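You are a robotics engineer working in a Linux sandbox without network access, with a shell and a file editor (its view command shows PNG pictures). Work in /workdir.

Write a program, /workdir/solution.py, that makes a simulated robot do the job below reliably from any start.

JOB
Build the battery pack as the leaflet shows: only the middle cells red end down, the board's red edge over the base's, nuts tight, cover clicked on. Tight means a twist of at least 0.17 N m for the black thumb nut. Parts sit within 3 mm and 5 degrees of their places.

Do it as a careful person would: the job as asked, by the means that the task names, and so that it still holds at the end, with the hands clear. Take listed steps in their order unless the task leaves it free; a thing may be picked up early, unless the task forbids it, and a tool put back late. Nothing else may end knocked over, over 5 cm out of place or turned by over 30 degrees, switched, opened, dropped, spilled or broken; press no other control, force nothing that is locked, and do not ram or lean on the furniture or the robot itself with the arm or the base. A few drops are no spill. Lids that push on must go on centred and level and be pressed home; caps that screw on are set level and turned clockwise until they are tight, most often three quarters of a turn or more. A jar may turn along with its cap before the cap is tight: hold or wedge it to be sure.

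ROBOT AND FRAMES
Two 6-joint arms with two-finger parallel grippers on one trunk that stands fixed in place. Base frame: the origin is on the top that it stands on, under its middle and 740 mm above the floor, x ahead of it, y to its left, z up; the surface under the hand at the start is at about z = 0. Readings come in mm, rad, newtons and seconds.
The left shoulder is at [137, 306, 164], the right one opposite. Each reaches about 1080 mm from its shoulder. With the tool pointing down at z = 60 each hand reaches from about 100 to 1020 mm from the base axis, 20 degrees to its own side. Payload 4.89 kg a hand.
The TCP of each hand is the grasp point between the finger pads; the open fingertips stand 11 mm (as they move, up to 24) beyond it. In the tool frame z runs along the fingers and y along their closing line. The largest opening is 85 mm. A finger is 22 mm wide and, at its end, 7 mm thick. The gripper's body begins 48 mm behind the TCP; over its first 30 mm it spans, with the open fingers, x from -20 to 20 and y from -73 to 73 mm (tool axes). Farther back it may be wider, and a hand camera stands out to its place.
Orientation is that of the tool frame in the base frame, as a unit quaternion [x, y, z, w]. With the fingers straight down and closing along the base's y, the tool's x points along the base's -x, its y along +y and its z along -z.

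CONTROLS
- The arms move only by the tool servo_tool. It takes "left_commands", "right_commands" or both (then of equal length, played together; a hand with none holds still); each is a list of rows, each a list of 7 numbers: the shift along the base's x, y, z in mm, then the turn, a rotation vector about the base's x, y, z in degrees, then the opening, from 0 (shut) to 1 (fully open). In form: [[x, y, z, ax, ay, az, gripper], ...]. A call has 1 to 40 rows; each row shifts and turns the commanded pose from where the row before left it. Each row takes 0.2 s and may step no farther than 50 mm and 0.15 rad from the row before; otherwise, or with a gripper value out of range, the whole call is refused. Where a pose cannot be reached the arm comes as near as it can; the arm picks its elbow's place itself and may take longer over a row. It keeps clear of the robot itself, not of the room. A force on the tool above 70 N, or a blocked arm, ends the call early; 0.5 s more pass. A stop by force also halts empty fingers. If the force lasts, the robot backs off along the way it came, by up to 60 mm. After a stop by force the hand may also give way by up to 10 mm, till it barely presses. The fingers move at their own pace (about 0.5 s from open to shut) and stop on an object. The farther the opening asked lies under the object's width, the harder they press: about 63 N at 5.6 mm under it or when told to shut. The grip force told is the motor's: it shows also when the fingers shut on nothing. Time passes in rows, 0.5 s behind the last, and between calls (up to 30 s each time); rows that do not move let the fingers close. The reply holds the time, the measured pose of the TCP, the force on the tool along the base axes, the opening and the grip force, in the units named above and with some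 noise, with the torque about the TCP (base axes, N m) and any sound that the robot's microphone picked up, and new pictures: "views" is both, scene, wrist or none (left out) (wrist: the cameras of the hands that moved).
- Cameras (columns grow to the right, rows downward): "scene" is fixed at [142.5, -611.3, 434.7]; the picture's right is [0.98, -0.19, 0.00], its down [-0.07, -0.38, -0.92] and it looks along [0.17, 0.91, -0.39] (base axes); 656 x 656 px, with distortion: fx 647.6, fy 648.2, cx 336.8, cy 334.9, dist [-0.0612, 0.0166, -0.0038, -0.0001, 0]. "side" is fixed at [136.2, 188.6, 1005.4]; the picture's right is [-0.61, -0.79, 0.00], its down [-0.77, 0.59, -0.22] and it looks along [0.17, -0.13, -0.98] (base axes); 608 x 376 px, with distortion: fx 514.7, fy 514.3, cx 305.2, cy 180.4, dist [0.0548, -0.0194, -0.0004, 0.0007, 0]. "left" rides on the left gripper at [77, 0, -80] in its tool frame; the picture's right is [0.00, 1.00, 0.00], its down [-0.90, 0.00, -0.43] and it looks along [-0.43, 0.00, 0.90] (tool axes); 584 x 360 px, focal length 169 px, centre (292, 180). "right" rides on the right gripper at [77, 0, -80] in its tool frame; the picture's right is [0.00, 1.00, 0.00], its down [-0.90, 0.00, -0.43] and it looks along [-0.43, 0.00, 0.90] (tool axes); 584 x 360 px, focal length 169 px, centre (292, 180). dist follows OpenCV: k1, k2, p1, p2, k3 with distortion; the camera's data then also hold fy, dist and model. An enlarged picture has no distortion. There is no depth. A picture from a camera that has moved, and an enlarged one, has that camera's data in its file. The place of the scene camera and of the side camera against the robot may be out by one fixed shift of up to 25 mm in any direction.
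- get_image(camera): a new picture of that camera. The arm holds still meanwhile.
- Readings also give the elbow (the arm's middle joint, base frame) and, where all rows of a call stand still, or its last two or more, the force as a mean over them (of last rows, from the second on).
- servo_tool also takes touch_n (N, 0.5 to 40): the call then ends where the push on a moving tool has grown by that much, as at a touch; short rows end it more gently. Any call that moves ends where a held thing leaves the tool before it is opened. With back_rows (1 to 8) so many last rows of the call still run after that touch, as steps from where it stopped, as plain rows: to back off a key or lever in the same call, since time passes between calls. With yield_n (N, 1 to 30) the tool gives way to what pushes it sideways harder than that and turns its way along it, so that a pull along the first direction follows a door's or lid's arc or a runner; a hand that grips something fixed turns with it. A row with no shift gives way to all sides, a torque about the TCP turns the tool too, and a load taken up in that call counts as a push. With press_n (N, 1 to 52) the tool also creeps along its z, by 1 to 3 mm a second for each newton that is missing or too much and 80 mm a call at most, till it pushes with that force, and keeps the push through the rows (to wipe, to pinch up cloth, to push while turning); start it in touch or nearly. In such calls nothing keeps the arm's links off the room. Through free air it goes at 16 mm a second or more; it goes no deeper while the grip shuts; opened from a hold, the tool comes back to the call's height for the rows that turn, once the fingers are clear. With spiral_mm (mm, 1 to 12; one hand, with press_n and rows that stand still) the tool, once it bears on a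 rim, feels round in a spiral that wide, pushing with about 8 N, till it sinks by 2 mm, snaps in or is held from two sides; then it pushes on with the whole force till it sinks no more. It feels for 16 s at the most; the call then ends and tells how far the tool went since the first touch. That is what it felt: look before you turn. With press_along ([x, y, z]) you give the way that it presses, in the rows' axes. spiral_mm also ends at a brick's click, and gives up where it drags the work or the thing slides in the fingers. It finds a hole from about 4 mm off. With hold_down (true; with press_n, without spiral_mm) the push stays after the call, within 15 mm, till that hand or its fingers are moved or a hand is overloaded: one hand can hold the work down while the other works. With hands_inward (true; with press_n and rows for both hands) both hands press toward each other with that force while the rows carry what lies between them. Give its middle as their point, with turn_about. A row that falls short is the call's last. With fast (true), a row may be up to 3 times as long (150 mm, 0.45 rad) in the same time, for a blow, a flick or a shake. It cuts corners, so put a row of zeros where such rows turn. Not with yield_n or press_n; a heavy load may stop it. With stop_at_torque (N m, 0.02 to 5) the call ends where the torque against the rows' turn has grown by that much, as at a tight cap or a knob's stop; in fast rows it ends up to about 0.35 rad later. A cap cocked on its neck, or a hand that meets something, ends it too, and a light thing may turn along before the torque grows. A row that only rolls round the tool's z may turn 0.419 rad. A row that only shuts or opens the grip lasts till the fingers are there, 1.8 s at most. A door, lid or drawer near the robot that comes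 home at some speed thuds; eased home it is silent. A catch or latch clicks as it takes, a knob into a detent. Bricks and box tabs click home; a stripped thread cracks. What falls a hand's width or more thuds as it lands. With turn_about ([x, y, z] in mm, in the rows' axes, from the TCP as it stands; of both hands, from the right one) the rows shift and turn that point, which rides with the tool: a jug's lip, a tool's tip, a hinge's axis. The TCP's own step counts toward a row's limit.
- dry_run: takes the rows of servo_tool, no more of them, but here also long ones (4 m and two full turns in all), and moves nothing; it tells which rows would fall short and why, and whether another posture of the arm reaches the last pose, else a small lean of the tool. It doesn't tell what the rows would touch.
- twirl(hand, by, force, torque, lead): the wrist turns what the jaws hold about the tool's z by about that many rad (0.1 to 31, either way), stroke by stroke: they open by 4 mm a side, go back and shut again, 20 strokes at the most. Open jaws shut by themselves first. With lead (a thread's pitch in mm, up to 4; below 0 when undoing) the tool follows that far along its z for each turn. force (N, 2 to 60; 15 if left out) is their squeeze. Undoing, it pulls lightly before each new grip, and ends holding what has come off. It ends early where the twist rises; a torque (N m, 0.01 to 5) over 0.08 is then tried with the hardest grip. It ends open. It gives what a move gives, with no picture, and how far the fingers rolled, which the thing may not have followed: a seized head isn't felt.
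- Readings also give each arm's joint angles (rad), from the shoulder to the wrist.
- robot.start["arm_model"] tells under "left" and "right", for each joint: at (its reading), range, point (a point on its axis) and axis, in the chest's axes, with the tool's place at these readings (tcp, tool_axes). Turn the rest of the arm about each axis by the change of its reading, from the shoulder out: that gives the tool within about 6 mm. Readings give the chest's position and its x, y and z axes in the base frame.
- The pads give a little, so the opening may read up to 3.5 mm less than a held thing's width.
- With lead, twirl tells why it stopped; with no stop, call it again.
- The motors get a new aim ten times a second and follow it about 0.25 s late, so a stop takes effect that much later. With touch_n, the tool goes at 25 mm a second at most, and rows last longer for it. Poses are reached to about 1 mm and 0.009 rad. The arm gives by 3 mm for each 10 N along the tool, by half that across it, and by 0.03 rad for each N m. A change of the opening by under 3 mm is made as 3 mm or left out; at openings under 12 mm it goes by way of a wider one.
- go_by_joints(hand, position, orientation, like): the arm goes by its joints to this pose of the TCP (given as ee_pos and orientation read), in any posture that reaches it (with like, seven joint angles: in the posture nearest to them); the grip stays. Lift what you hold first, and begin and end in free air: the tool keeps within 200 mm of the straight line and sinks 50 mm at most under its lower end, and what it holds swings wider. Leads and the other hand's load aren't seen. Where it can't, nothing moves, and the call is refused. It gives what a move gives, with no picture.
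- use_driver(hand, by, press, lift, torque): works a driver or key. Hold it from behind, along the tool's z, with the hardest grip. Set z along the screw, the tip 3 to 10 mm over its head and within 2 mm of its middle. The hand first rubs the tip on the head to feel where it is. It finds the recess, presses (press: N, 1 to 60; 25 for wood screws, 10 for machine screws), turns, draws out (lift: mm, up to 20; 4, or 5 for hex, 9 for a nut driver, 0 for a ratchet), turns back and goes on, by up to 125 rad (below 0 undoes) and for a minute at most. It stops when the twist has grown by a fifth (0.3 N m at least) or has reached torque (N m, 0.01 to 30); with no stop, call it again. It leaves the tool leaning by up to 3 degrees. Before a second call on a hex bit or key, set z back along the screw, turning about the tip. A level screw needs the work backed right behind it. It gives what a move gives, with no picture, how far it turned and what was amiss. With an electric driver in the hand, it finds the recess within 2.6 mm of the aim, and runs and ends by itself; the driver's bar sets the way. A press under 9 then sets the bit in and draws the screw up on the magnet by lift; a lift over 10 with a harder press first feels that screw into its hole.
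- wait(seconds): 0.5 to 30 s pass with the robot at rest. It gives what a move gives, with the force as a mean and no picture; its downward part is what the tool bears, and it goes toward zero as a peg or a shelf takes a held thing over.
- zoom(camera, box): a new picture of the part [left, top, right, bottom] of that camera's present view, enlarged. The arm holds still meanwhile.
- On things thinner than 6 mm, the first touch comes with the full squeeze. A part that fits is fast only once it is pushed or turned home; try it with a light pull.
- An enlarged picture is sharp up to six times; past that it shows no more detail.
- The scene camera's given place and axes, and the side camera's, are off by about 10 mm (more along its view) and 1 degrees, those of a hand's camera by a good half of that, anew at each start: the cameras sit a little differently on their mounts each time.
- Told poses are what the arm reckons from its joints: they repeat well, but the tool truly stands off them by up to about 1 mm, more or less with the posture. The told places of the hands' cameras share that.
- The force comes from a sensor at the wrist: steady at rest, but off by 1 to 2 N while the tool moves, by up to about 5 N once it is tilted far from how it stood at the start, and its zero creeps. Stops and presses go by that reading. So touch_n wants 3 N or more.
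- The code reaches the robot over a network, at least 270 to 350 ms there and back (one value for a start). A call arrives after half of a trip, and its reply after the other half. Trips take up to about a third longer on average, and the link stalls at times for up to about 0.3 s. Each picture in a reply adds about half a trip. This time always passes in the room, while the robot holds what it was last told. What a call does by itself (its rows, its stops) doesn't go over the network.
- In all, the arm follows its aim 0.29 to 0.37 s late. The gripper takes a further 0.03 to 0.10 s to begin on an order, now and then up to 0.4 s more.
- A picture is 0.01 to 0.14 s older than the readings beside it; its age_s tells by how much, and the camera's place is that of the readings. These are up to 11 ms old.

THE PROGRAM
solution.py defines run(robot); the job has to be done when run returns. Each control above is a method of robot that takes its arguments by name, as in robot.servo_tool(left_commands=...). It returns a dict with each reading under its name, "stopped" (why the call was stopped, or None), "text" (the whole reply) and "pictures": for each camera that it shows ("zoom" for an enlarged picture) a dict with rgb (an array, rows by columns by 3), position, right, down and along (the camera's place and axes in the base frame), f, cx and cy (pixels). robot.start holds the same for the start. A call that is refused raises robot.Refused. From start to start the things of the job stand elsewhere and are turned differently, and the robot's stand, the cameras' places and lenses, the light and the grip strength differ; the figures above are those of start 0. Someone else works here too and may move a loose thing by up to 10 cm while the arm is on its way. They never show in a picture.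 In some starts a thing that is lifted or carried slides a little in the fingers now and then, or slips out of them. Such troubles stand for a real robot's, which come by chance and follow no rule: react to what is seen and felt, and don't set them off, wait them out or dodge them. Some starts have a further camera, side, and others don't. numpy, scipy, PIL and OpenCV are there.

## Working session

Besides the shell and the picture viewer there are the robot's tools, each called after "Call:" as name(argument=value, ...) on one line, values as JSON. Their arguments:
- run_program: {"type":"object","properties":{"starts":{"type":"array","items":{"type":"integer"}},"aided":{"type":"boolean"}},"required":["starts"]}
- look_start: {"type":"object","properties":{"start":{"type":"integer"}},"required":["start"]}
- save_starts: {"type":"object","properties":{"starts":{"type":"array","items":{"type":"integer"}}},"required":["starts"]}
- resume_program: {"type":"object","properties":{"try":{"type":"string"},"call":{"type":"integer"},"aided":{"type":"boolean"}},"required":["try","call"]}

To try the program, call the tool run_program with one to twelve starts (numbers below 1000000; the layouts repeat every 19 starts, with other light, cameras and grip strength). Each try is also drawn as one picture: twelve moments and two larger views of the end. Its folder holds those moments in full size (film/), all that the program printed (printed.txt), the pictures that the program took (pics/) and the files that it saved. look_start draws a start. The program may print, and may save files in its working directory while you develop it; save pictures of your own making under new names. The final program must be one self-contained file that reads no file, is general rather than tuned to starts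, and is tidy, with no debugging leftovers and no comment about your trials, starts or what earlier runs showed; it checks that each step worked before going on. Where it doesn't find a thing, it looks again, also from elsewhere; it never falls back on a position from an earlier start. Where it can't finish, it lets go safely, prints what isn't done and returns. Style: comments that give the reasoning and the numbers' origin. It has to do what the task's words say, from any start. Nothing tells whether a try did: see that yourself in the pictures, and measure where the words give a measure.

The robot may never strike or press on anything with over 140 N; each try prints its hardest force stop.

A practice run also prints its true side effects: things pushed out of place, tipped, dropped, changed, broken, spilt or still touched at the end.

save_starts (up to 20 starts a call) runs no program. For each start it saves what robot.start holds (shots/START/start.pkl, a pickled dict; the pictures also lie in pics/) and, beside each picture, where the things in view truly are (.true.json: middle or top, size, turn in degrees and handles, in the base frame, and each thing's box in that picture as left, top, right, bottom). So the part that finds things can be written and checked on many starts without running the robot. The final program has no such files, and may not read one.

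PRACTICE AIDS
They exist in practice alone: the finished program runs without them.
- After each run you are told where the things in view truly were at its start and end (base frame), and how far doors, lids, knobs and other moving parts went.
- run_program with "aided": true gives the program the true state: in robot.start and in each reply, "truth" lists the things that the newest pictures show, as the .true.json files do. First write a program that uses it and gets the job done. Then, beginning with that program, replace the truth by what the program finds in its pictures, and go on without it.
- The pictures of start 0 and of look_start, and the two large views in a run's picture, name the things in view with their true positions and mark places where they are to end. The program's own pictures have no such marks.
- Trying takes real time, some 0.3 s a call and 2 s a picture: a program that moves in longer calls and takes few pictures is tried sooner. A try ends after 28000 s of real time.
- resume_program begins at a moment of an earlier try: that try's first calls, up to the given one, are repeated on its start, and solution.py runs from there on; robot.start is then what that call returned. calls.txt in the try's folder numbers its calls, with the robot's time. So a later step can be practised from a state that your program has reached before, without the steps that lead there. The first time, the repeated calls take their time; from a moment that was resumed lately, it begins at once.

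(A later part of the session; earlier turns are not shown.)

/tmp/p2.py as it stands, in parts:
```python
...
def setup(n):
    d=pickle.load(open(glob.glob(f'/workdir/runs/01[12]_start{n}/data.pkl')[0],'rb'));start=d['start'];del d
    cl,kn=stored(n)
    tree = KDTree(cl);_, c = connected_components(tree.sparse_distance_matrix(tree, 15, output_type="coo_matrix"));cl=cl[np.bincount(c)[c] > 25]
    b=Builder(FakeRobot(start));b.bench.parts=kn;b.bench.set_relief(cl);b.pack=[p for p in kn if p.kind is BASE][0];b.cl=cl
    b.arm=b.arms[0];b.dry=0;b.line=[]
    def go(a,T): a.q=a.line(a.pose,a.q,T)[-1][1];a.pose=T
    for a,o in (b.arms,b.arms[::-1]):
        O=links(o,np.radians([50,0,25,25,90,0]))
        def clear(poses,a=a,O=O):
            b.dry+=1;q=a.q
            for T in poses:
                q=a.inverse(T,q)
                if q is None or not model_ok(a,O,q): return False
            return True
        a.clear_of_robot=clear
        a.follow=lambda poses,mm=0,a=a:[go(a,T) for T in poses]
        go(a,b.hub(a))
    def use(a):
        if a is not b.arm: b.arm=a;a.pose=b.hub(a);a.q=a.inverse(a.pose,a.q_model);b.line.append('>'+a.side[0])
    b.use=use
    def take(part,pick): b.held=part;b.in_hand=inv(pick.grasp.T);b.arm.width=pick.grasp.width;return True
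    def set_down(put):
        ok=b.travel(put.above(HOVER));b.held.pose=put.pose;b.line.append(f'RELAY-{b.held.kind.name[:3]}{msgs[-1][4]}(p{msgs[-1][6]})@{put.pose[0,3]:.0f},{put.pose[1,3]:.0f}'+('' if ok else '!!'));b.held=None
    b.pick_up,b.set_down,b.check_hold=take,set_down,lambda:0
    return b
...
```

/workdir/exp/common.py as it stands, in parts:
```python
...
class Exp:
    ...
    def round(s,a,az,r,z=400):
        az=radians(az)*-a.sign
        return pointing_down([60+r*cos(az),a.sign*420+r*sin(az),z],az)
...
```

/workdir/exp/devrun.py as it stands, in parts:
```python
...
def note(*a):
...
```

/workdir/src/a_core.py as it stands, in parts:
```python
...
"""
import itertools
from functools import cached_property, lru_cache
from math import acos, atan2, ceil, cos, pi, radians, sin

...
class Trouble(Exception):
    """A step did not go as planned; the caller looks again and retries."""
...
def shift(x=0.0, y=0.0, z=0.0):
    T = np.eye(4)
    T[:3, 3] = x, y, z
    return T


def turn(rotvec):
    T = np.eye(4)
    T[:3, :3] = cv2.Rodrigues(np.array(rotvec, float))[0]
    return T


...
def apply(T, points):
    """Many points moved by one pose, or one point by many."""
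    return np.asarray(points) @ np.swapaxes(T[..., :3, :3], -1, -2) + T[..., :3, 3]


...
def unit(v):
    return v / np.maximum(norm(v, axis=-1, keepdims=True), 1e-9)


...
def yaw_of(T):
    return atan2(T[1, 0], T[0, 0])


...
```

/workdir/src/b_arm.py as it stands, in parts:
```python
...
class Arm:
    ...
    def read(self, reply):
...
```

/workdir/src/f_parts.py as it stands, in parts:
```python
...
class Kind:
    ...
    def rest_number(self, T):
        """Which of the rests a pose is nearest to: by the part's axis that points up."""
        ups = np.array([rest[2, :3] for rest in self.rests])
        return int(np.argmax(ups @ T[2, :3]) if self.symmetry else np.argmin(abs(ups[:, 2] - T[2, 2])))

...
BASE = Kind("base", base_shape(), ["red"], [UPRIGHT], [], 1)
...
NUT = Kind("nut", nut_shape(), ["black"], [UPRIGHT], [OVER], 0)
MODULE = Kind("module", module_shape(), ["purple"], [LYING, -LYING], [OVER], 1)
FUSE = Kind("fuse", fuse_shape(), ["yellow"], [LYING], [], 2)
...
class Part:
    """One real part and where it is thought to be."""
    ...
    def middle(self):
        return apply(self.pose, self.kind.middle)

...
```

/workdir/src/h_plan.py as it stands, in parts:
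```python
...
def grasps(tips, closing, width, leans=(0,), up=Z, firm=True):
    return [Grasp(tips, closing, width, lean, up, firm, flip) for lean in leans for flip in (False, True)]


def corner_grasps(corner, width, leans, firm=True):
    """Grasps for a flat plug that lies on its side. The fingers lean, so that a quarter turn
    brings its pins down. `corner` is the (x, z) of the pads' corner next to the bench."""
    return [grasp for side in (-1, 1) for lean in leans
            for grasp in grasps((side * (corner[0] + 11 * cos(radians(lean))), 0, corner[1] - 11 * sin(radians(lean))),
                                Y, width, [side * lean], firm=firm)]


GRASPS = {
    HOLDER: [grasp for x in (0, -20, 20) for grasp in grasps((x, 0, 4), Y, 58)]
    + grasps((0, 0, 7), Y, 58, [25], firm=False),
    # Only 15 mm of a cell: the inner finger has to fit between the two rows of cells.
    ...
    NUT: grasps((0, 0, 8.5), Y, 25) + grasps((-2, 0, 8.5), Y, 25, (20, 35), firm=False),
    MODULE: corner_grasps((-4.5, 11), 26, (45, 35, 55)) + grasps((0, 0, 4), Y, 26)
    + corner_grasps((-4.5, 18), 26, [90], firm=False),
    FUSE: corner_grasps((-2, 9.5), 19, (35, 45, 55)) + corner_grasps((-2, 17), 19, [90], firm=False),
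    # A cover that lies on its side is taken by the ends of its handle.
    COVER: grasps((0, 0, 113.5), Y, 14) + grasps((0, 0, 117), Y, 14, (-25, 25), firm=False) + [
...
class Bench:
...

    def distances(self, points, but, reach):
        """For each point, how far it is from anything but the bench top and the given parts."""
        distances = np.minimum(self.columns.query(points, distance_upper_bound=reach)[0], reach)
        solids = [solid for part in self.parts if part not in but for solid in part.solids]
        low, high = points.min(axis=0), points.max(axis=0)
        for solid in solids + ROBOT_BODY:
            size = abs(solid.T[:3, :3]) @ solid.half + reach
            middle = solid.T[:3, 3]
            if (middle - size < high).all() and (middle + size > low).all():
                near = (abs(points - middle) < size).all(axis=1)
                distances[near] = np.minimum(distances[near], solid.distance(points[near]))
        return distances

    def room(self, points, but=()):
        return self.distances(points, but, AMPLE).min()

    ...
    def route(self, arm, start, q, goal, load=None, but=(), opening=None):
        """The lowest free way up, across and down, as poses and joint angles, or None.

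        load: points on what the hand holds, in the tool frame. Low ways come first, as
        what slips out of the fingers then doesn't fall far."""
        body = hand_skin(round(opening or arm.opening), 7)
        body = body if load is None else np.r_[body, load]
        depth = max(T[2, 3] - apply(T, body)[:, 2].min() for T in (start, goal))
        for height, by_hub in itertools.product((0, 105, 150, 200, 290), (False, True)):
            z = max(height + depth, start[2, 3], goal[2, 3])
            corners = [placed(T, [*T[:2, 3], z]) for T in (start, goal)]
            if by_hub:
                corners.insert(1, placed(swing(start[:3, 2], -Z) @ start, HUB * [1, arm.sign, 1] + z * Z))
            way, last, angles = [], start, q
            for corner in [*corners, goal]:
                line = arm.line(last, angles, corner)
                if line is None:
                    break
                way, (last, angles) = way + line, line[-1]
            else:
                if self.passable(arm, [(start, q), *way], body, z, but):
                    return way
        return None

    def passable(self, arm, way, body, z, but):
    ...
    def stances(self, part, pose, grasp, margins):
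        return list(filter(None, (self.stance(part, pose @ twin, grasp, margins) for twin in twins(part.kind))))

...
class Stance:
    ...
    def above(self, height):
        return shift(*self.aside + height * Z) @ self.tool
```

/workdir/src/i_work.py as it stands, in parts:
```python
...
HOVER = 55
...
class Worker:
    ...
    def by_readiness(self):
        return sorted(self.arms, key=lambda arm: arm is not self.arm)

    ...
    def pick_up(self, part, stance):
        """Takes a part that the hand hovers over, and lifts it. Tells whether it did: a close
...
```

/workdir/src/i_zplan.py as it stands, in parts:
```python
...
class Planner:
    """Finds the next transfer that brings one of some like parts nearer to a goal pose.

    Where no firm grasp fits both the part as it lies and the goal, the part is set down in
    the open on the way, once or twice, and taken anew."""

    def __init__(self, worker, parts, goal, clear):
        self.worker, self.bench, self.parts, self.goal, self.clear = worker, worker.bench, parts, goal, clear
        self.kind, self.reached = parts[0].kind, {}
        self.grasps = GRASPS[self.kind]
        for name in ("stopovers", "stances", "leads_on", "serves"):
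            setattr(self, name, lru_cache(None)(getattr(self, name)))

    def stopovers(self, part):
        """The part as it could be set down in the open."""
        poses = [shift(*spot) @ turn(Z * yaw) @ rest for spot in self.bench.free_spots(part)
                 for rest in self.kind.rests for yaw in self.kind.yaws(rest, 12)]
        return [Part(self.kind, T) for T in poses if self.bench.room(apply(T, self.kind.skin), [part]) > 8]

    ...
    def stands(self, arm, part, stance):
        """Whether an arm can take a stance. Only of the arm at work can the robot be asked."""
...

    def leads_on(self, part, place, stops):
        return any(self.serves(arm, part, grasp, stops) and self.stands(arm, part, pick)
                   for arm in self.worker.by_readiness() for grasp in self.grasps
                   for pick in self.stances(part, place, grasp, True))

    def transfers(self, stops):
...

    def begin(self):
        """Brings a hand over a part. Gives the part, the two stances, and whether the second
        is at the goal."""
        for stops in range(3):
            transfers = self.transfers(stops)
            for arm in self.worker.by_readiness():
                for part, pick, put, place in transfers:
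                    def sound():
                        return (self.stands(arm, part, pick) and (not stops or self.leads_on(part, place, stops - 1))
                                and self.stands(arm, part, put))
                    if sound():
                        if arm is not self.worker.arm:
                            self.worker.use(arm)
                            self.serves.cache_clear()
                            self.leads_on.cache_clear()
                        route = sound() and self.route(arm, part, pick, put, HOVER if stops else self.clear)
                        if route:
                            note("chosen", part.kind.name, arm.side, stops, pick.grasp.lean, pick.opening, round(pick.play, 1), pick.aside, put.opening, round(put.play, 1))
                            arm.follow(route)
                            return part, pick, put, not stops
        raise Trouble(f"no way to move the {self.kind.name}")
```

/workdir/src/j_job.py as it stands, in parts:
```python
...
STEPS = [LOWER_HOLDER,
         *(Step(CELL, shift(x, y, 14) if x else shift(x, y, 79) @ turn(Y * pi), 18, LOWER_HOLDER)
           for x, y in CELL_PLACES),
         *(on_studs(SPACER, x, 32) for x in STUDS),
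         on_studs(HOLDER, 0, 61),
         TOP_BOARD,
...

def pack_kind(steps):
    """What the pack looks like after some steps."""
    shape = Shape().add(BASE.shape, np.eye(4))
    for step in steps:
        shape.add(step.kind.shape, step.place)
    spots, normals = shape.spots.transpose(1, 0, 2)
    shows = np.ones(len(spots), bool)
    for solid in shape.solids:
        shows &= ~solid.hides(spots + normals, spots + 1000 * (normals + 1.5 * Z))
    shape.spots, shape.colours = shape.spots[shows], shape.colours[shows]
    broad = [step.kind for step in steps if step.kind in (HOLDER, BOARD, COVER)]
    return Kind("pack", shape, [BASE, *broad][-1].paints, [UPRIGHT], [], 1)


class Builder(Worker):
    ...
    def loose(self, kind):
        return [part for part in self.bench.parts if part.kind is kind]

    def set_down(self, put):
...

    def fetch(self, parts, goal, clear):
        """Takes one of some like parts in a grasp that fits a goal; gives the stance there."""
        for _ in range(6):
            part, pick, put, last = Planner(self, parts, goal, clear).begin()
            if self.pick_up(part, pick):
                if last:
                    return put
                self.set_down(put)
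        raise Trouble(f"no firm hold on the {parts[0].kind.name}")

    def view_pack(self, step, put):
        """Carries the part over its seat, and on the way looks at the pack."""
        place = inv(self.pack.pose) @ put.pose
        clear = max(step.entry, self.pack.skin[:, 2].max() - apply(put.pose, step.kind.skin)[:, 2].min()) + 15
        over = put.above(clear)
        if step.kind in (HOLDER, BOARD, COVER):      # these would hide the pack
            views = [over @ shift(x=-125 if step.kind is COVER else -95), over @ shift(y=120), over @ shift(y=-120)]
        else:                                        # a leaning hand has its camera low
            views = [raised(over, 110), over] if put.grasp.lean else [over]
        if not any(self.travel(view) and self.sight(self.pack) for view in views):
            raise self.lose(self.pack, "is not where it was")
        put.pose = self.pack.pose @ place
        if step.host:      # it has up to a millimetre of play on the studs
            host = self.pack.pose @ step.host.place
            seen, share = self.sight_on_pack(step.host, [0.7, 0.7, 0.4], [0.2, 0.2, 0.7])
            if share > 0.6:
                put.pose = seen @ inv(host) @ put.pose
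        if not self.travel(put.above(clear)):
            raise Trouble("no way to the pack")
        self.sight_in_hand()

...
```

View /tmp/v.png

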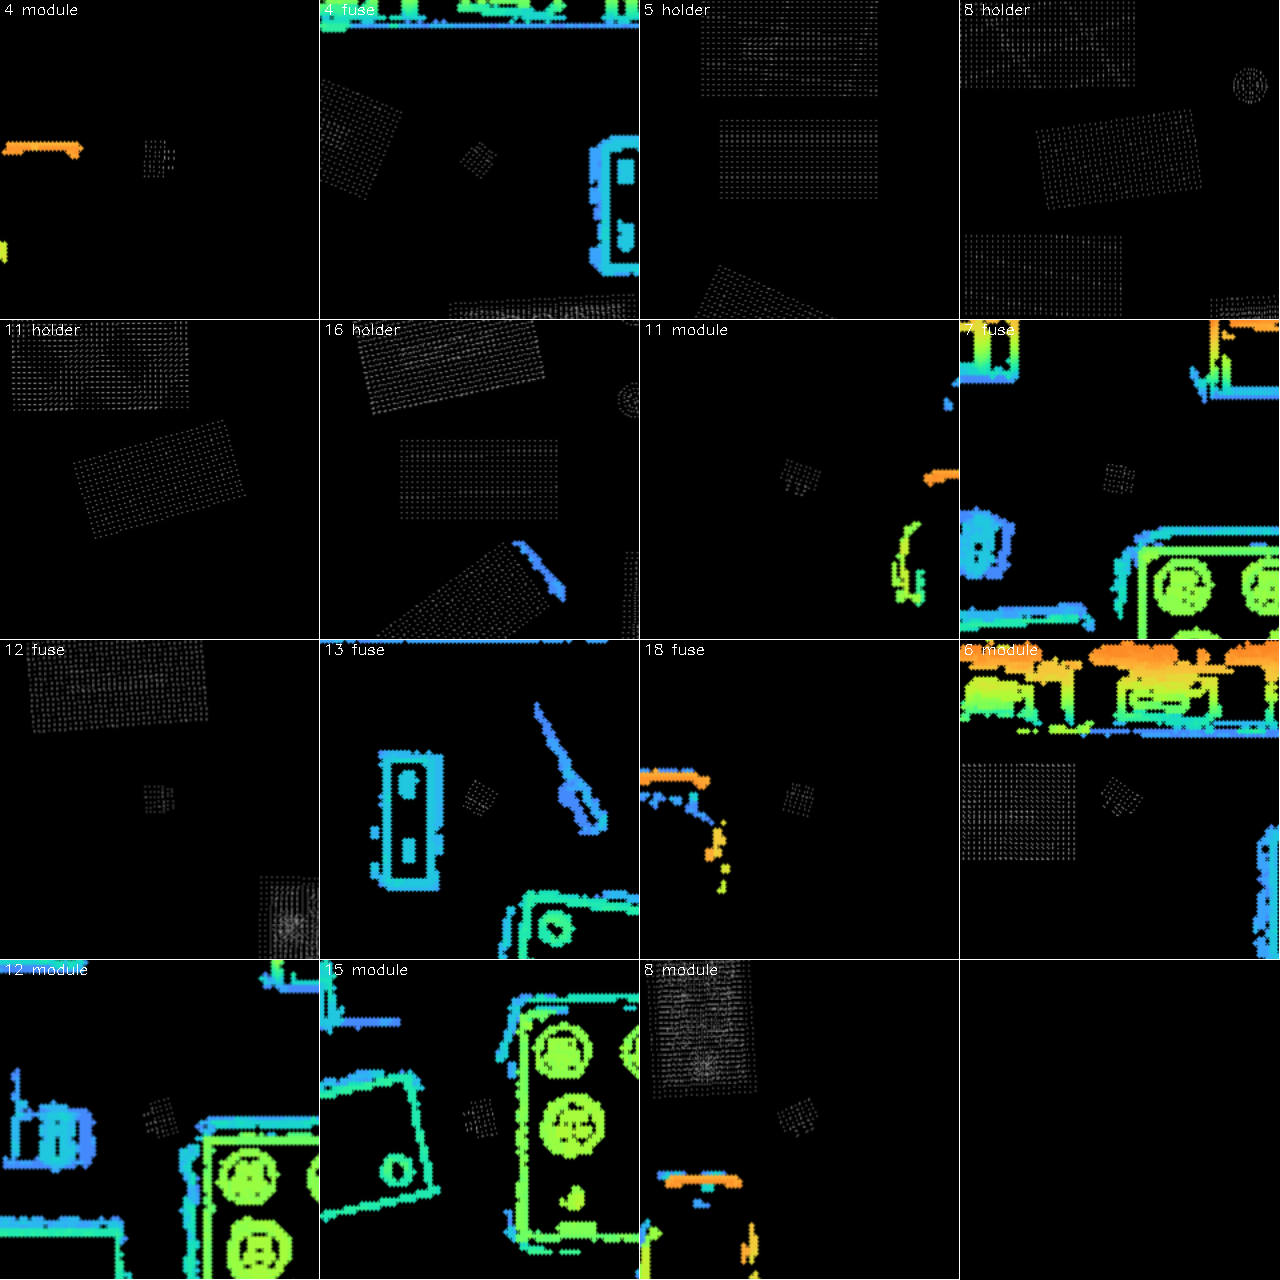

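```bash
cd /workdir && export OMP_NUM_THREADS=1 && cat > /tmp/ed.py <<'E'
def sub(f,a,b,n=1):
    f='/workdir/src/'+f; s=open(f).read(); assert s.count(a)>=1,(f,a); open(f,'w').write(s.replace(a,b) if n==0 else s.replace(a,b,n))
def cut(f,a,b,new=''):
    f='/workdir/src/'+f; s=open(f).read(); i=s.index(a); j=s.index(b,i) if b else len(s); open(f,'w').write(s[:i]+new+s[j:])
E
python - <<'E'
exec(open('/tmp/ed.py').read())
cut('h_plan.py','def corner_grasps','GRASPS = {','''def plug_grasps(low, width, firm, others):
    """Grasps for a flat plug that lies on either side. With the fingers leaning, a quarter
    turn brings its pins down. low: the x of the pads' corner next to the bench. The other
    two give the z of the fingertips' middle for each lean."""
    return [grasp for lean, z in {**firm, **others}.items() for side in (-1, 1)
            for grasp in grasps((side * (low + 11 * abs(cos(radians(lean)))), 0, z), Y, width, [side * lean], firm=lean in firm)]


''')
sub('h_plan.py','''    MODULE: corner_grasps((-4.5, 11), 26, (45, 35, 55)) + grasps((0, 0, 4), Y, 26)
    + corner_grasps((-4.5, 18), 26, [90], firm=False),
    FUSE: corner_grasps((-2, 9.5), 19, (35, 45, 55)) + corner_grasps((-2, 17), 19, [90], firm=False),
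''','''    MODULE: plug_grasps(-4.5, 26, {45: 3.2, 35: 4.7, 55: 2}, {90: 7, 72: 5, 108: 9, 130: 11}) + grasps((0, 0, 4), Y, 26),
    FUSE: plug_grasps(-2, 19, {35: 3.2, 45: 1.7, 55: 0.5}, {90: 6, 72: 2, 108: 11, 130: 12}) + grasps((0, 0, 4), Y, 19),
''')
sub('h_plan.py','GRASPS = {\n','GRASPS = {\n    BASE: grasps((0, 0, 7.5), Y, 62.4),\n')
E
sed -i 's/b.bench.parts=kn;/b.bench.parts=[Part(p.kind,p.kind.rested(p.pose)) for p in kn];kn=b.bench.parts;/' /tmp/p2.py
cat > /tmp/a.py <<'E'
exec(open('/tmp/p2.py').read())
for n in range(19):
    b=setup(19+n);out=[];allp=b.bench.parts
    for i,step in enumerate(STEPS):
        b.bench.parts=[p for p in allp if p.kind is BASE or p.kind in [s.kind for s in STEPS[i+1:] if s.kind is not step.kind]];b.pack.kind=pack_kind(STEPS[:i])
        part=[p for p in allp if p.kind is step.kind][0]
        P=Planner(b,[part],b.pack.pose@step.place,20)
        if step.kind in(MODULE,FUSE):
            s=''
            for a in b.arms:
                b.use(a)
                s+=a.side[0]+''.join(str(int(any(P.stands(a,part,st) for g in P.grasps[j:j+2] for st in P.stances(part,None,g,False)))) for j in range(0,12,2))
            out.append(s+(' up%d'%(part.pose[2,0]>0) if step.kind is MODULE else ''))
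        else:
            c=[]
            for a in b.arms:
                b.use(a);c.append(sum(P.stands(a,part,st) for g in P.grasps if g.firm for st in P.stances(part,None,g,False)))
            out.append('%d/%d'%tuple(c))
    print(n,b.pack.middle[:2].round(),round(np.degrees(yaw_of(b.pack.pose))),' '.join(out),flush=True)
E
python - < /tmp/a.py
```

```text
0 [253. 119.] -84 12/12 22/24 24/22 24/24 24/24 24/24 24/24 22/22 24/24 12/12 2/2 22/22 24/24 r111111l011101 up0 r111111l111111 2/2
1 [218.  76.] 6 12/12 22/22 22/24 24/24 22/24 24/24 24/24 22/22 24/24 12/12 2/2 22/22 24/24 r010101l111101 up0 r111111l111111 2/2
2 [149. 151.] 85 12/12 24/24 24/24 24/22 24/24 24/22 24/22 24/24 24/22 12/12 2/2 24/24 24/22 r111111l101010 up0 r111111l111111 2/2
3 [215.  13.] -179 12/12 24/24 24/24 22/24 24/22 22/22 22/22 24/24 22/22 12/12 2/2 24/24 22/22 r101010l111110 up0 r111111l111111 2/2
4 [291.  74.] -87 12/12 24/24 24/22 24/24 24/24 24/24 24/24 24/22 24/24 12/12 2/2 24/22 24/24 r111111l111101 up0 r111111l111111 2/2
5 [173. 217.] 46 12/0 24/24 22/20 24/24 22/20 24/22 22/16 22/22 24/20 12/12 2/2 22/22 24/20 r010101l101010 up1 r111100l111111 2/2
6 [225.  55.] 2 12/12 22/22 22/24 24/24 22/24 24/24 24/24 22/22 24/24 12/12 2/2 22/22 24/24 r010101l111101 up0 r111111l111111 2/2
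7 [141.  27.] -141 0/0 22/22 24/22 22/24 24/22 0/10 22/24 24/22 2/2 0/0 2/2 24/22 12/12 r101010l101010 up0 r111111l111111 0/0
8 [206.   2.] -177 12/12 24/22 24/22 24/22 24/22 22/22 24/22 24/24 22/22 12/12 2/2 24/24 22/22 r111110l101010 up0 r111111l111111 2/2
9 [216. 134.] 102 12/12 24/24 24/22 24/24 24/24 24/24 22/24 24/22 22/24 12/12 2/2 24/22 22/24 r111111l101010 up1 r111111l111111 2/2
10 [234.  76.] -90 12/12 22/24 22/24 22/24 22/24 22/24 22/24 22/22 22/24 12/12 2/2 22/22 22/24 r111111l011101 up0 r111111l111111 2/2
11 [235. 222.] -92 12/12 22/24 22/24 22/24 22/24 22/22 22/24 22/20 22/22 12/12 2/2 22/22 22/22 r011101l010101 up0 r111111l111111 2/2
12 [232. 100.] 89 12/12 22/24 22/24 22/22 22/24 22/22 22/22 22/24 22/22 12/12 2/2 22/24 22/22 r111111l101110 up0 r111111l111111 2/2
13 [218.  54.] -3 12/12 22/24 22/24 22/24 22/24 22/24 22/24 22/24 22/24 12/12 2/2 22/24 22/24 r010101l111101 up0 r111111l111111 2/2
14 [247. -32.] -178 12/12 24/24 24/22 24/24 24/22 24/22 24/22 24/24 24/22 12/12 2/2 24/24 24/22 r111111l101010 up0 r111111l111111 2/2
15 [182. 117.] -145 12/12 22/24 22/24 22/24 22/24 22/22 22/22 22/24 22/22 12/12 2/2 22/24 22/22 r101010l111110 up0 r111111l111111 2/2
16 [267.  67.] -92 12/12 22/22 22/22 22/24 22/22 22/24 24/24 22/22 24/24 12/12 2/2 22/22 24/24 r111111l111101 up0 r111111l111111 2/2
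17 [234.  46.] 33 12/12 24/22 22/22 24/24 22/24 24/24 24/24 22/22 24/24 12/12 2/2 22/22 24/24 r111111l010101 up0 r111111l111111 2/2
18 [285.  59.] -80 12/12 24/24 24/24 24/24 24/24 24/22 22/24 24/24 22/22 12/12 2/2 24/24 22/22 r111111l011101 up0 r111111l111111 2/2
```

```bash
cd /workdir && export OMP_NUM_THREADS=1 && python - <<'E'
exec(open('/tmp/ed.py').read())
sub('h_plan.py','108: 9, 130: 11})','108: 9, 130: 11, 135: 5.5})')
sub('h_plan.py','''    def distances(self, points, but, reach):''','''    def with_parts(self, parts):
        """The bench as it would be with other parts on it."""
        bench = copy(self)
        bench.parts = parts
        return bench

    def distances(self, points, but, reach):''')
sub('a_core.py','import itertools\n','import itertools\nfrom copy import copy\n')
sub('i_zplan.py','''    Where no firm grasp fits both the part as it lies and the goal, the part is set down in
    the open on the way, once or twice, and taken anew."""

    def __init__(self, worker, parts, goal, clear):
        self.worker, self.bench, self.parts, self.goal, self.clear = worker, worker.bench, parts, goal, clear
''','''    Where no firm grasp fits both the part as it lies and the goal, the part is set down in
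    the open on the way, once or twice, and taken anew. With no goal, any open place will do."""

    def __init__(self, worker, bench, parts, goal):
        self.worker, self.bench, self.parts, self.goal = worker, bench, parts, goal
''')
sub('i_zplan.py','''    def leads_on(self, part, place, stops):
        return any(''','''    def leads_on(self, part, place, stops):
        """Whether a part can get to the goal from a place, with so many stopovers."""
        if self.goal is None:
            return self.kind.rest_number(place.pose) < self.kind.usual
        return any(''')
sub('i_zplan.py','''    def begin(self):
        """Brings a hand over a part. Gives the part, the two stances, and whether the second
        is at the goal."""
        for stops in range(3):
''','''    def begin(self, clear=HOVER):
        """Brings a hand over a part. Gives the part, the two stances, and whether the second
        is at the goal, which is come to from so high above. None if there is no way."""
        for stops in [1] if self.goal is None else range(3):
''')
sub('i_zplan.py','HOVER if stops else self.clear','HOVER if stops else clear')
sub('i_zplan.py','''        raise Trouble(f"no way to move the {self.kind.name}")
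''','''        return None
''')
cut('j_job.py','    def fetch(self','    def view_pack(','''    def make_room(self, parts, goal):
        """Sets a loose part aside that keeps the hand from some parts or from their goal."""
        def gap(other):
            return min(norm(other.middle - point) for point in [goal[:3, 3], *(part.middle for part in parts)]) - other.kind.radius
        for other in sorted(self.bench.parts, key=gap):
            if other is not self.pack and other not in parts and gap(other) < 130:
                without = Planner(self, self.bench.with_parts([p for p in self.bench.parts if p is not other]), parts, goal)
                if any(without.leads_on(part, part, stops) for stops in (0, 1) for part in parts):
                    return Planner(self, self.bench, [other], None).begin()
        return None

    def fetch(self, parts, goal, clear):
        """Takes one of some like parts in a grasp that fits a goal; gives the stance there."""
        for _ in range(7):
            transfer = Planner(self, self.bench, parts, goal).begin(clear) or self.make_room(parts, goal)
            if transfer is None:
                raise Trouble(f"no way to move the {parts[0].kind.name}")
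            part, pick, put, last = transfer
            if self.pick_up(part, pick):
                if last:
                    return put
                self.set_down(put)
        raise Trouble(f"no firm hold on the {parts[0].kind.name}")

    def cramped(self, step, pose):
        """Whether the hands would lack room for a step, with the base at a pose."""
        number, parts = STEPS.index(step), self.loose(step.kind)
        later = {other.kind for other in STEPS[number:]} - {step.kind}
        bench = self.bench.with_parts([Part(pack_kind(STEPS[:number]), pose), *(p for kind in later for p in self.loose(kind))])
        planner, part = Planner(self, bench, parts, pose @ step.place), parts[0]
        # The keyed module can be taken only by the side that is up. A nut needs room to turn.
        grasps = [grasp for grasp in planner.grasps if grasp.firm and (step.kind is not MODULE or (part.pose @ grasp.T)[2, 2] < -0.3)]
        fitting = (put for arm in self.by_readiness() for grasp in grasps
                   for put in planner.stances(part, None, grasp, False) if planner.stands(arm, part, put))
        return next(itertools.islice(fitting, 15 if step.kind is NUT else 0, None), None) is None

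    def place_base(self):
        """Shifts the base if it stands too near the trunk or otherwise awkwardly, keeping
        within the 5 cm and 30 degrees by which things may be displaced."""
        here = self.pack.pose
        outward = unit(here[:3, 3] * [1, 1, 0])
        # It may creep by a few millimetres while it is worked on.
        snags = [step for step in STEPS if self.loose(step.kind) and self.cramped(step, shift(*-4 * outward) @ here)]
        for way, twist in itertools.product((0, 45, -45, 90, -90) if snags else (), (0, 22, -22)):
            there = shift(*apply(turn(Z * radians(way)), 40 * outward)) @ here @ turn(Z * radians(twist))
            if self.bench.room(apply(there, BASE.skin), [self.pack]) > 8:
                if not any(self.cramped(step, shift(*-4 * outward) @ there) for step in snags + STEPS if self.loose(step.kind)):
                    note("base to", way, twist, [STEPS.index(s) for s in snags])
                    return self.set_down(self.fetch([self.pack], there, HOVER))

''')
sub('j_job.py','''def pack_kind(steps):
    """What the pack looks like after some steps."""
''','''def pack_kind(steps):
    """What the pack looks like after some steps."""
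    return stacked(tuple(steps)) if steps else BASE


@lru_cache(None)
def stacked(steps):
''')
E
sed -i "s/b.line.append(f'RELAY-{b.held.kind.name\[:3\]}{msgs\[-1\]\[4\]}(p{msgs\[-1\]\[6\]})/b.line.append(f'RELAY-{b.held.kind.name[:3]}{msgs[-1][4]}(p{msgs[-1][6]})/" /tmp/p2.py
(L="0 1 2 3 4 5 6 7 8 9" timeout 570 python - < /tmp/p2.py > /tmp/o1 2>&1 & L="10 11 12 13 14 15 16 17 18" timeout 570 python - < /tmp/p2.py > /tmp/o2 2>&1; wait); cat /tmp/o1 /tmp/o2
```

```text
0 47s [3s] ho ce[9s] ce ce ce ce ce sp sp ho bo nu RELAY-nut20(p11.5)@160,270 nux12 RELAY-mod90(p11.5)@347,270 mo45x15 fu55 >l co
1 50s [2s] hox10 ce[10s] cex12[10s] ce ce ce ce sp sp ho bo nu nu >l mo35x10 >r fu45 co
2 49s [3s] hox9 ce[9s] ce[8s] ce ce ce ce sp sp ho bo nu nu mo45 fu35 co
3 51s [3s] ho ce[11s] ce[10s] ce ce ce ce sp sp ho bo nu nu mo45 fu35(r1.4) co
4 61s [2s] ho ce[10s] ce[8s] ce ce ce ce sp sp >l ho bo nu nu RELAY-mod130(p11.5)@210,263 >r RELAY-mod90(p11.5)@210,263 mo55x23[10s] RELAY-fus108(p11.1)@286,267 fu55x22 co
5 59s [2s] RELAY-hol25(p6.6)@300,270 hox29 ce[9s] ce[8s] ce ce ce ce sp sp RELAY-cov25(p11.5)@150,-140 hox12 bo nu nu RELAY-mod90(p11.5)@330,277 mo45x12 fu45 co
6 45s [2s] ho ce[11s] ce ce ce ce ce sp sp ho bo nu nu >l RELAY-mod45(p0.7)@214,254 mo35x15 fu55(p2.9) co
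7 71s RELAY-bas0(p8.5)@180,34 [6s] ho ce[11s] ce[9s] ce ce ce ce sp sp ho bo(p3.9) nu nu >l RELAY-mod90(p9.8)@320,107 mo45x17 fu35(r1.4) RELAY-cov75(p11.5)@320,210 cox27[14s]
8 58s [2s] ho ce[9s] ce ce ce ce ce sp sp RELAY-cov0(p11.5)@150,190 hox12[15s] bo nu nu RELAY-mod90(p2.6)@364,156 mo45x12 fu55(r1.3) co
9 50s [2s] hox15 ce[10s] ce ce ce ce ce sp sp(p1.0) ho bo nu RELAY-nut20(p11.5)@310,270 nux12 RELAY-mod90(p11.2)@336,196 mo55(p2.9)x15 fu55 co
10 49s [3s] ho ce[11s] ce ce ce ce ce sp sp ho bo nu nu mo45 fu55 co
11 62s [3s] hox10 ce[10s] ce[9s] ce ce ce ce sp sp >l RELAY-cov75(p11.3)@150,130 >r >l RELAY-hol25(p11.5)@420,-170 ho(p2.5)x43 bo nu nu RELAY-mod108(p11.1)@423,-60 >r mo35(p1.6)x16 fu45 co
12 87s [3s] ho ce[10s] ce ce ce ce RELAY-cel45(p11.1)@220,270 cex12 sp sp ho bo nu nu RELAY-mod90(p0.9)@166,276 mo55(p2.5)x12 RELAY-cov0(p11.5)@170,270 RELAY-fus90(p11.5)@380,194 NOTRAVEL fu45x29[24s] >l RELAY-cov25(p11.5)@350,270 cox14[13s]
13 49s [3s] ho ce[10s] ce[8s] ce ce ce ce sp sp ho bo nu nu(p3.3) >l mo35x10 fu45 co
14 50s [2s] ho ce[10s] ce[9s] ce ce ce ce sp sp ho bo nu RELAY-nut20(p6.9)@150,180 nux12 mo45 fu45(r1.3) co
15 52s [2s] ho ce[10s] ce ce ce ce ce sp sp ho bo nu RELAY-nut20(p7.5)@300,270 nux12 RELAY-mod108(p9.3)@300,277 mo45x12 RELAY-fus90(p11.5)@306,267 fu55(r1.3)x18 co
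16 64s [2s] ho ce[11s] ce[10s] ce ce ce ce sp sp RELAY-cov0(p11.5)@160,240 hox12[12s] bo nu nu RELAY-mod90(p11.3)@420,277 mo45x12 fu45 co
17 59s [2s] ho ce[10s] ce[9s] ce ce ce ce sp sp ho bo nu nu RELAY-mod90(p11.5)@150,257 mo55x14 RELAY-fus90(p11.5)@207,256 fu55x16 co
18 57s [2s] ho ce[11s] ce[11s] ce ce ce ce sp sp ho bo nu nu(p3.4) mo45 RELAY-fus108(p8.3)@296,267 fu55x21 co
```

```bash
cd /workdir && grep -h -E "on pack|down |spiral|in hand|sight pack" runs/018_start0/notes.txt runs/019_start0/notes.txt runs/02[79]_start0/notes.txt | cut -d' ' -f4- | cut -c1-130 | head -70
```

```text
pack 0.71 0.66 at [252.9 118.6   1. ] d [ 0.07 -0.36  0.59] r [-0.08  0.75  0.19]
hand cell 0.77 0.00 at [232.5 141.7 101.7] d [-1.53  0.72  1.13] r [ 0.05 -0.65  0.  ]
True 3.14 [ 0.1  0.1 -0.7]
pack 0.75 0.56 at [252.9 118.4   1.1] d [ 0.05 -0.16  0.11] r [ 0.15 -0.21  0.01]
pack 0.79 0.56 at [253.4 118.1   0.5] d [ 0.46 -0.31 -0.57] r [-0.34 -0.51 -0.13]
hand cell 0.77 0.00 at [266.9 145.  101. ] d [-0.22  0.1   0.7 ] r [-0.26  0.69  0.  ]
True 3.26 [ 0.4 -0.7 -0.4]
pack 0.76 0.67 at [253.2 118.2   0.9] d [-0.15  0.12  0.35] r [ 0.05 -0.04  0.03]
pack 0.76 0.40 at [253.  118.3   0.1] d [-0.26  0.12 -0.74] r [0.16 0.26 0.12]
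hand cell 0.79 0.00 at [235.7 116.9 165.3] d [-0.97  0.1  -0.09] r [0.27 0.41 0.  ]
True 3.13 [-0.2 -0.3 -0.9]
pack 0.72 0.48 at [252.9 118.7   0.3] d [-0.08  0.34  0.14] r [-0.09  0.02 -0.12]
pack 0.76 0.34 at [252.8 118.7   0.6] d [-0.1   0.04  0.36] r [ 0.55  0.2  -0.08]
hand cell 0.78 0.00 at [269.9 119.7 166.6] d [-0.64  0.24 -0.46] r [0.05 1.16 0.01]
True 2.66 [0.2 0.3 0. ]
pack 0.76 0.43 at [252.8 118.8   0.4] d [ 0.05  0.11 -0.19] r [-0.2  -0.37 -0.05]
pack 0.75 0.38 at [252.8 118.4   0.6] d [-0.08 -0.39  0.15] r [-0.08 -0.11  0.04]
hand cell 0.72 0.00 at [238.2  92.4 100.9] d [-0.53  0.16  0.67] r [ 0.16  0.02 -0.  ]
True 2.27 [ 0.6  0.5 -0.9]
pack 0.66 0.37 at [252.9 118.7   0.7] d [0.17 0.24 0.06] r [-0.    0.   -0.06]
pack 0.72 0.36 at [252.9 118.3   0.7] d [-0.02 -0.39  0.03] r [ 0.14  0.24 -0.04]
hand cell 0.66 0.00 at [272.7  97.1  99.7] d [-0.83 -0.09  1.89] r [-0.04  1.11 -0.  ]
True 2.56 [ 0.4 -0.3 -0.6]
pack 0.67 0.34 at [252.9 118.5   1. ] d [0.03 0.24 0.35] r [ 0.23 -0.05  0.12]
pack 0.76 0.35 at [253.  118.5   1.5] d [ 0.1  -0.07  0.5 ] r [-0.29 -0.13 -0.01]
hand spacer 0.72 0.00 at [247.7 164.5 105.8] d [-0.12  0.1   0.32] r [-0.28  0.14  0.  ]
True 2.34 [ 0.8  0.  -0.5]
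pack 0.73 0.35 at [252.6 118.4   1.3] d [-0.42 -0.05 -0.19] r [-0.09  0.09  0.01]
pack 0.65 0.26 at [253.1 118.3   1.6] d [ 0.46 -0.11  0.26] r [ 0.38 -0.06 -0.2 ]
hand spacer 0.95 0.00 at [258.2  71.3 104.4] d [-0.13  0.32 -0.2 ] r [-0.09  0.29  0.  ]
False 46.22 [0.5 1.2 0.1]
pack 0.67 0.40 at [252.9 118.7   0.9] d [-0.16  0.43 -0.71] r [0.04 0.17 0.18]
pack 0.64 0.15 at [253.1 118.3   1.6] d [ 0.19 -0.45  0.76] r [-0.64 -0.39 -0.03]
pack 0.69 0.45 at [253.6 119.    0.5] d [ 0.68  0.3  -0.41] r [-0.5  -0.52  0.18]
hand holder 0.95 0.00 at [253.  118.2 104.4] d [ 0.1   0.15 -0.12] r [0.35 0.18 0.06]
True 2.84 [ 0.3  0.6 -1.6]
pack 0.77 0.42 at [252.8 118.7   0.6] d [-0.8  -0.33  0.17] r [-0.16  0.33 -0.2 ]
pack 0.70 0.31 at [253.4 118.    1.6] d [ 0.56 -0.68  0.92] r [-0.08 -0.04  0.09]
hand board 0.75 0.00 at [253.2 117.7 105.5] d [0.26 0.3  0.43] r [ 0.17 -0.23 -0.21]
True 3.61 [ 0.3 -0.2 -1. ]
pack 0.88 0.48 at [252.9 118.5   2.2] d [-0.45  0.51  0.63] r [ 0.15  0.03 -0.19]
sight pack 0.82 0.65 at [251.6 119.3   0.7] d [-1.36  1.19 -0.06] r [ 0.13  0.07 -2.  ]
in hand nut 0.29 0.86 at [293.7 319.3  54.6] d [-0.17 -0.37 -0.1 ] r [ 0.01  0.58 -0.14]
sight pack 0.92 0.68 at [251.9 118.9   0.5] d [ 0.28 -0.32 -0.17] r [-0.22 -0.21  0.09]
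in hand nut 0.92 0.97 at [255.5  71.2 112.6] d [-0.06 -0.08 -0.07] r [0.11 0.1  0.  ]
down 4.91 [ 0.7 -0.5 -0.6]
sight pack 0.77 0.80 at [251.1 120.1   0.2] d [-0.74  1.19 -0.35] r [ 0.43  0.31 -0.11]
on pack nut 0.94 0.81 at [254.7  73.1  80.7] d [-0.14  0.17  0.13] r [ 0.01 -0.45  0.54]
```

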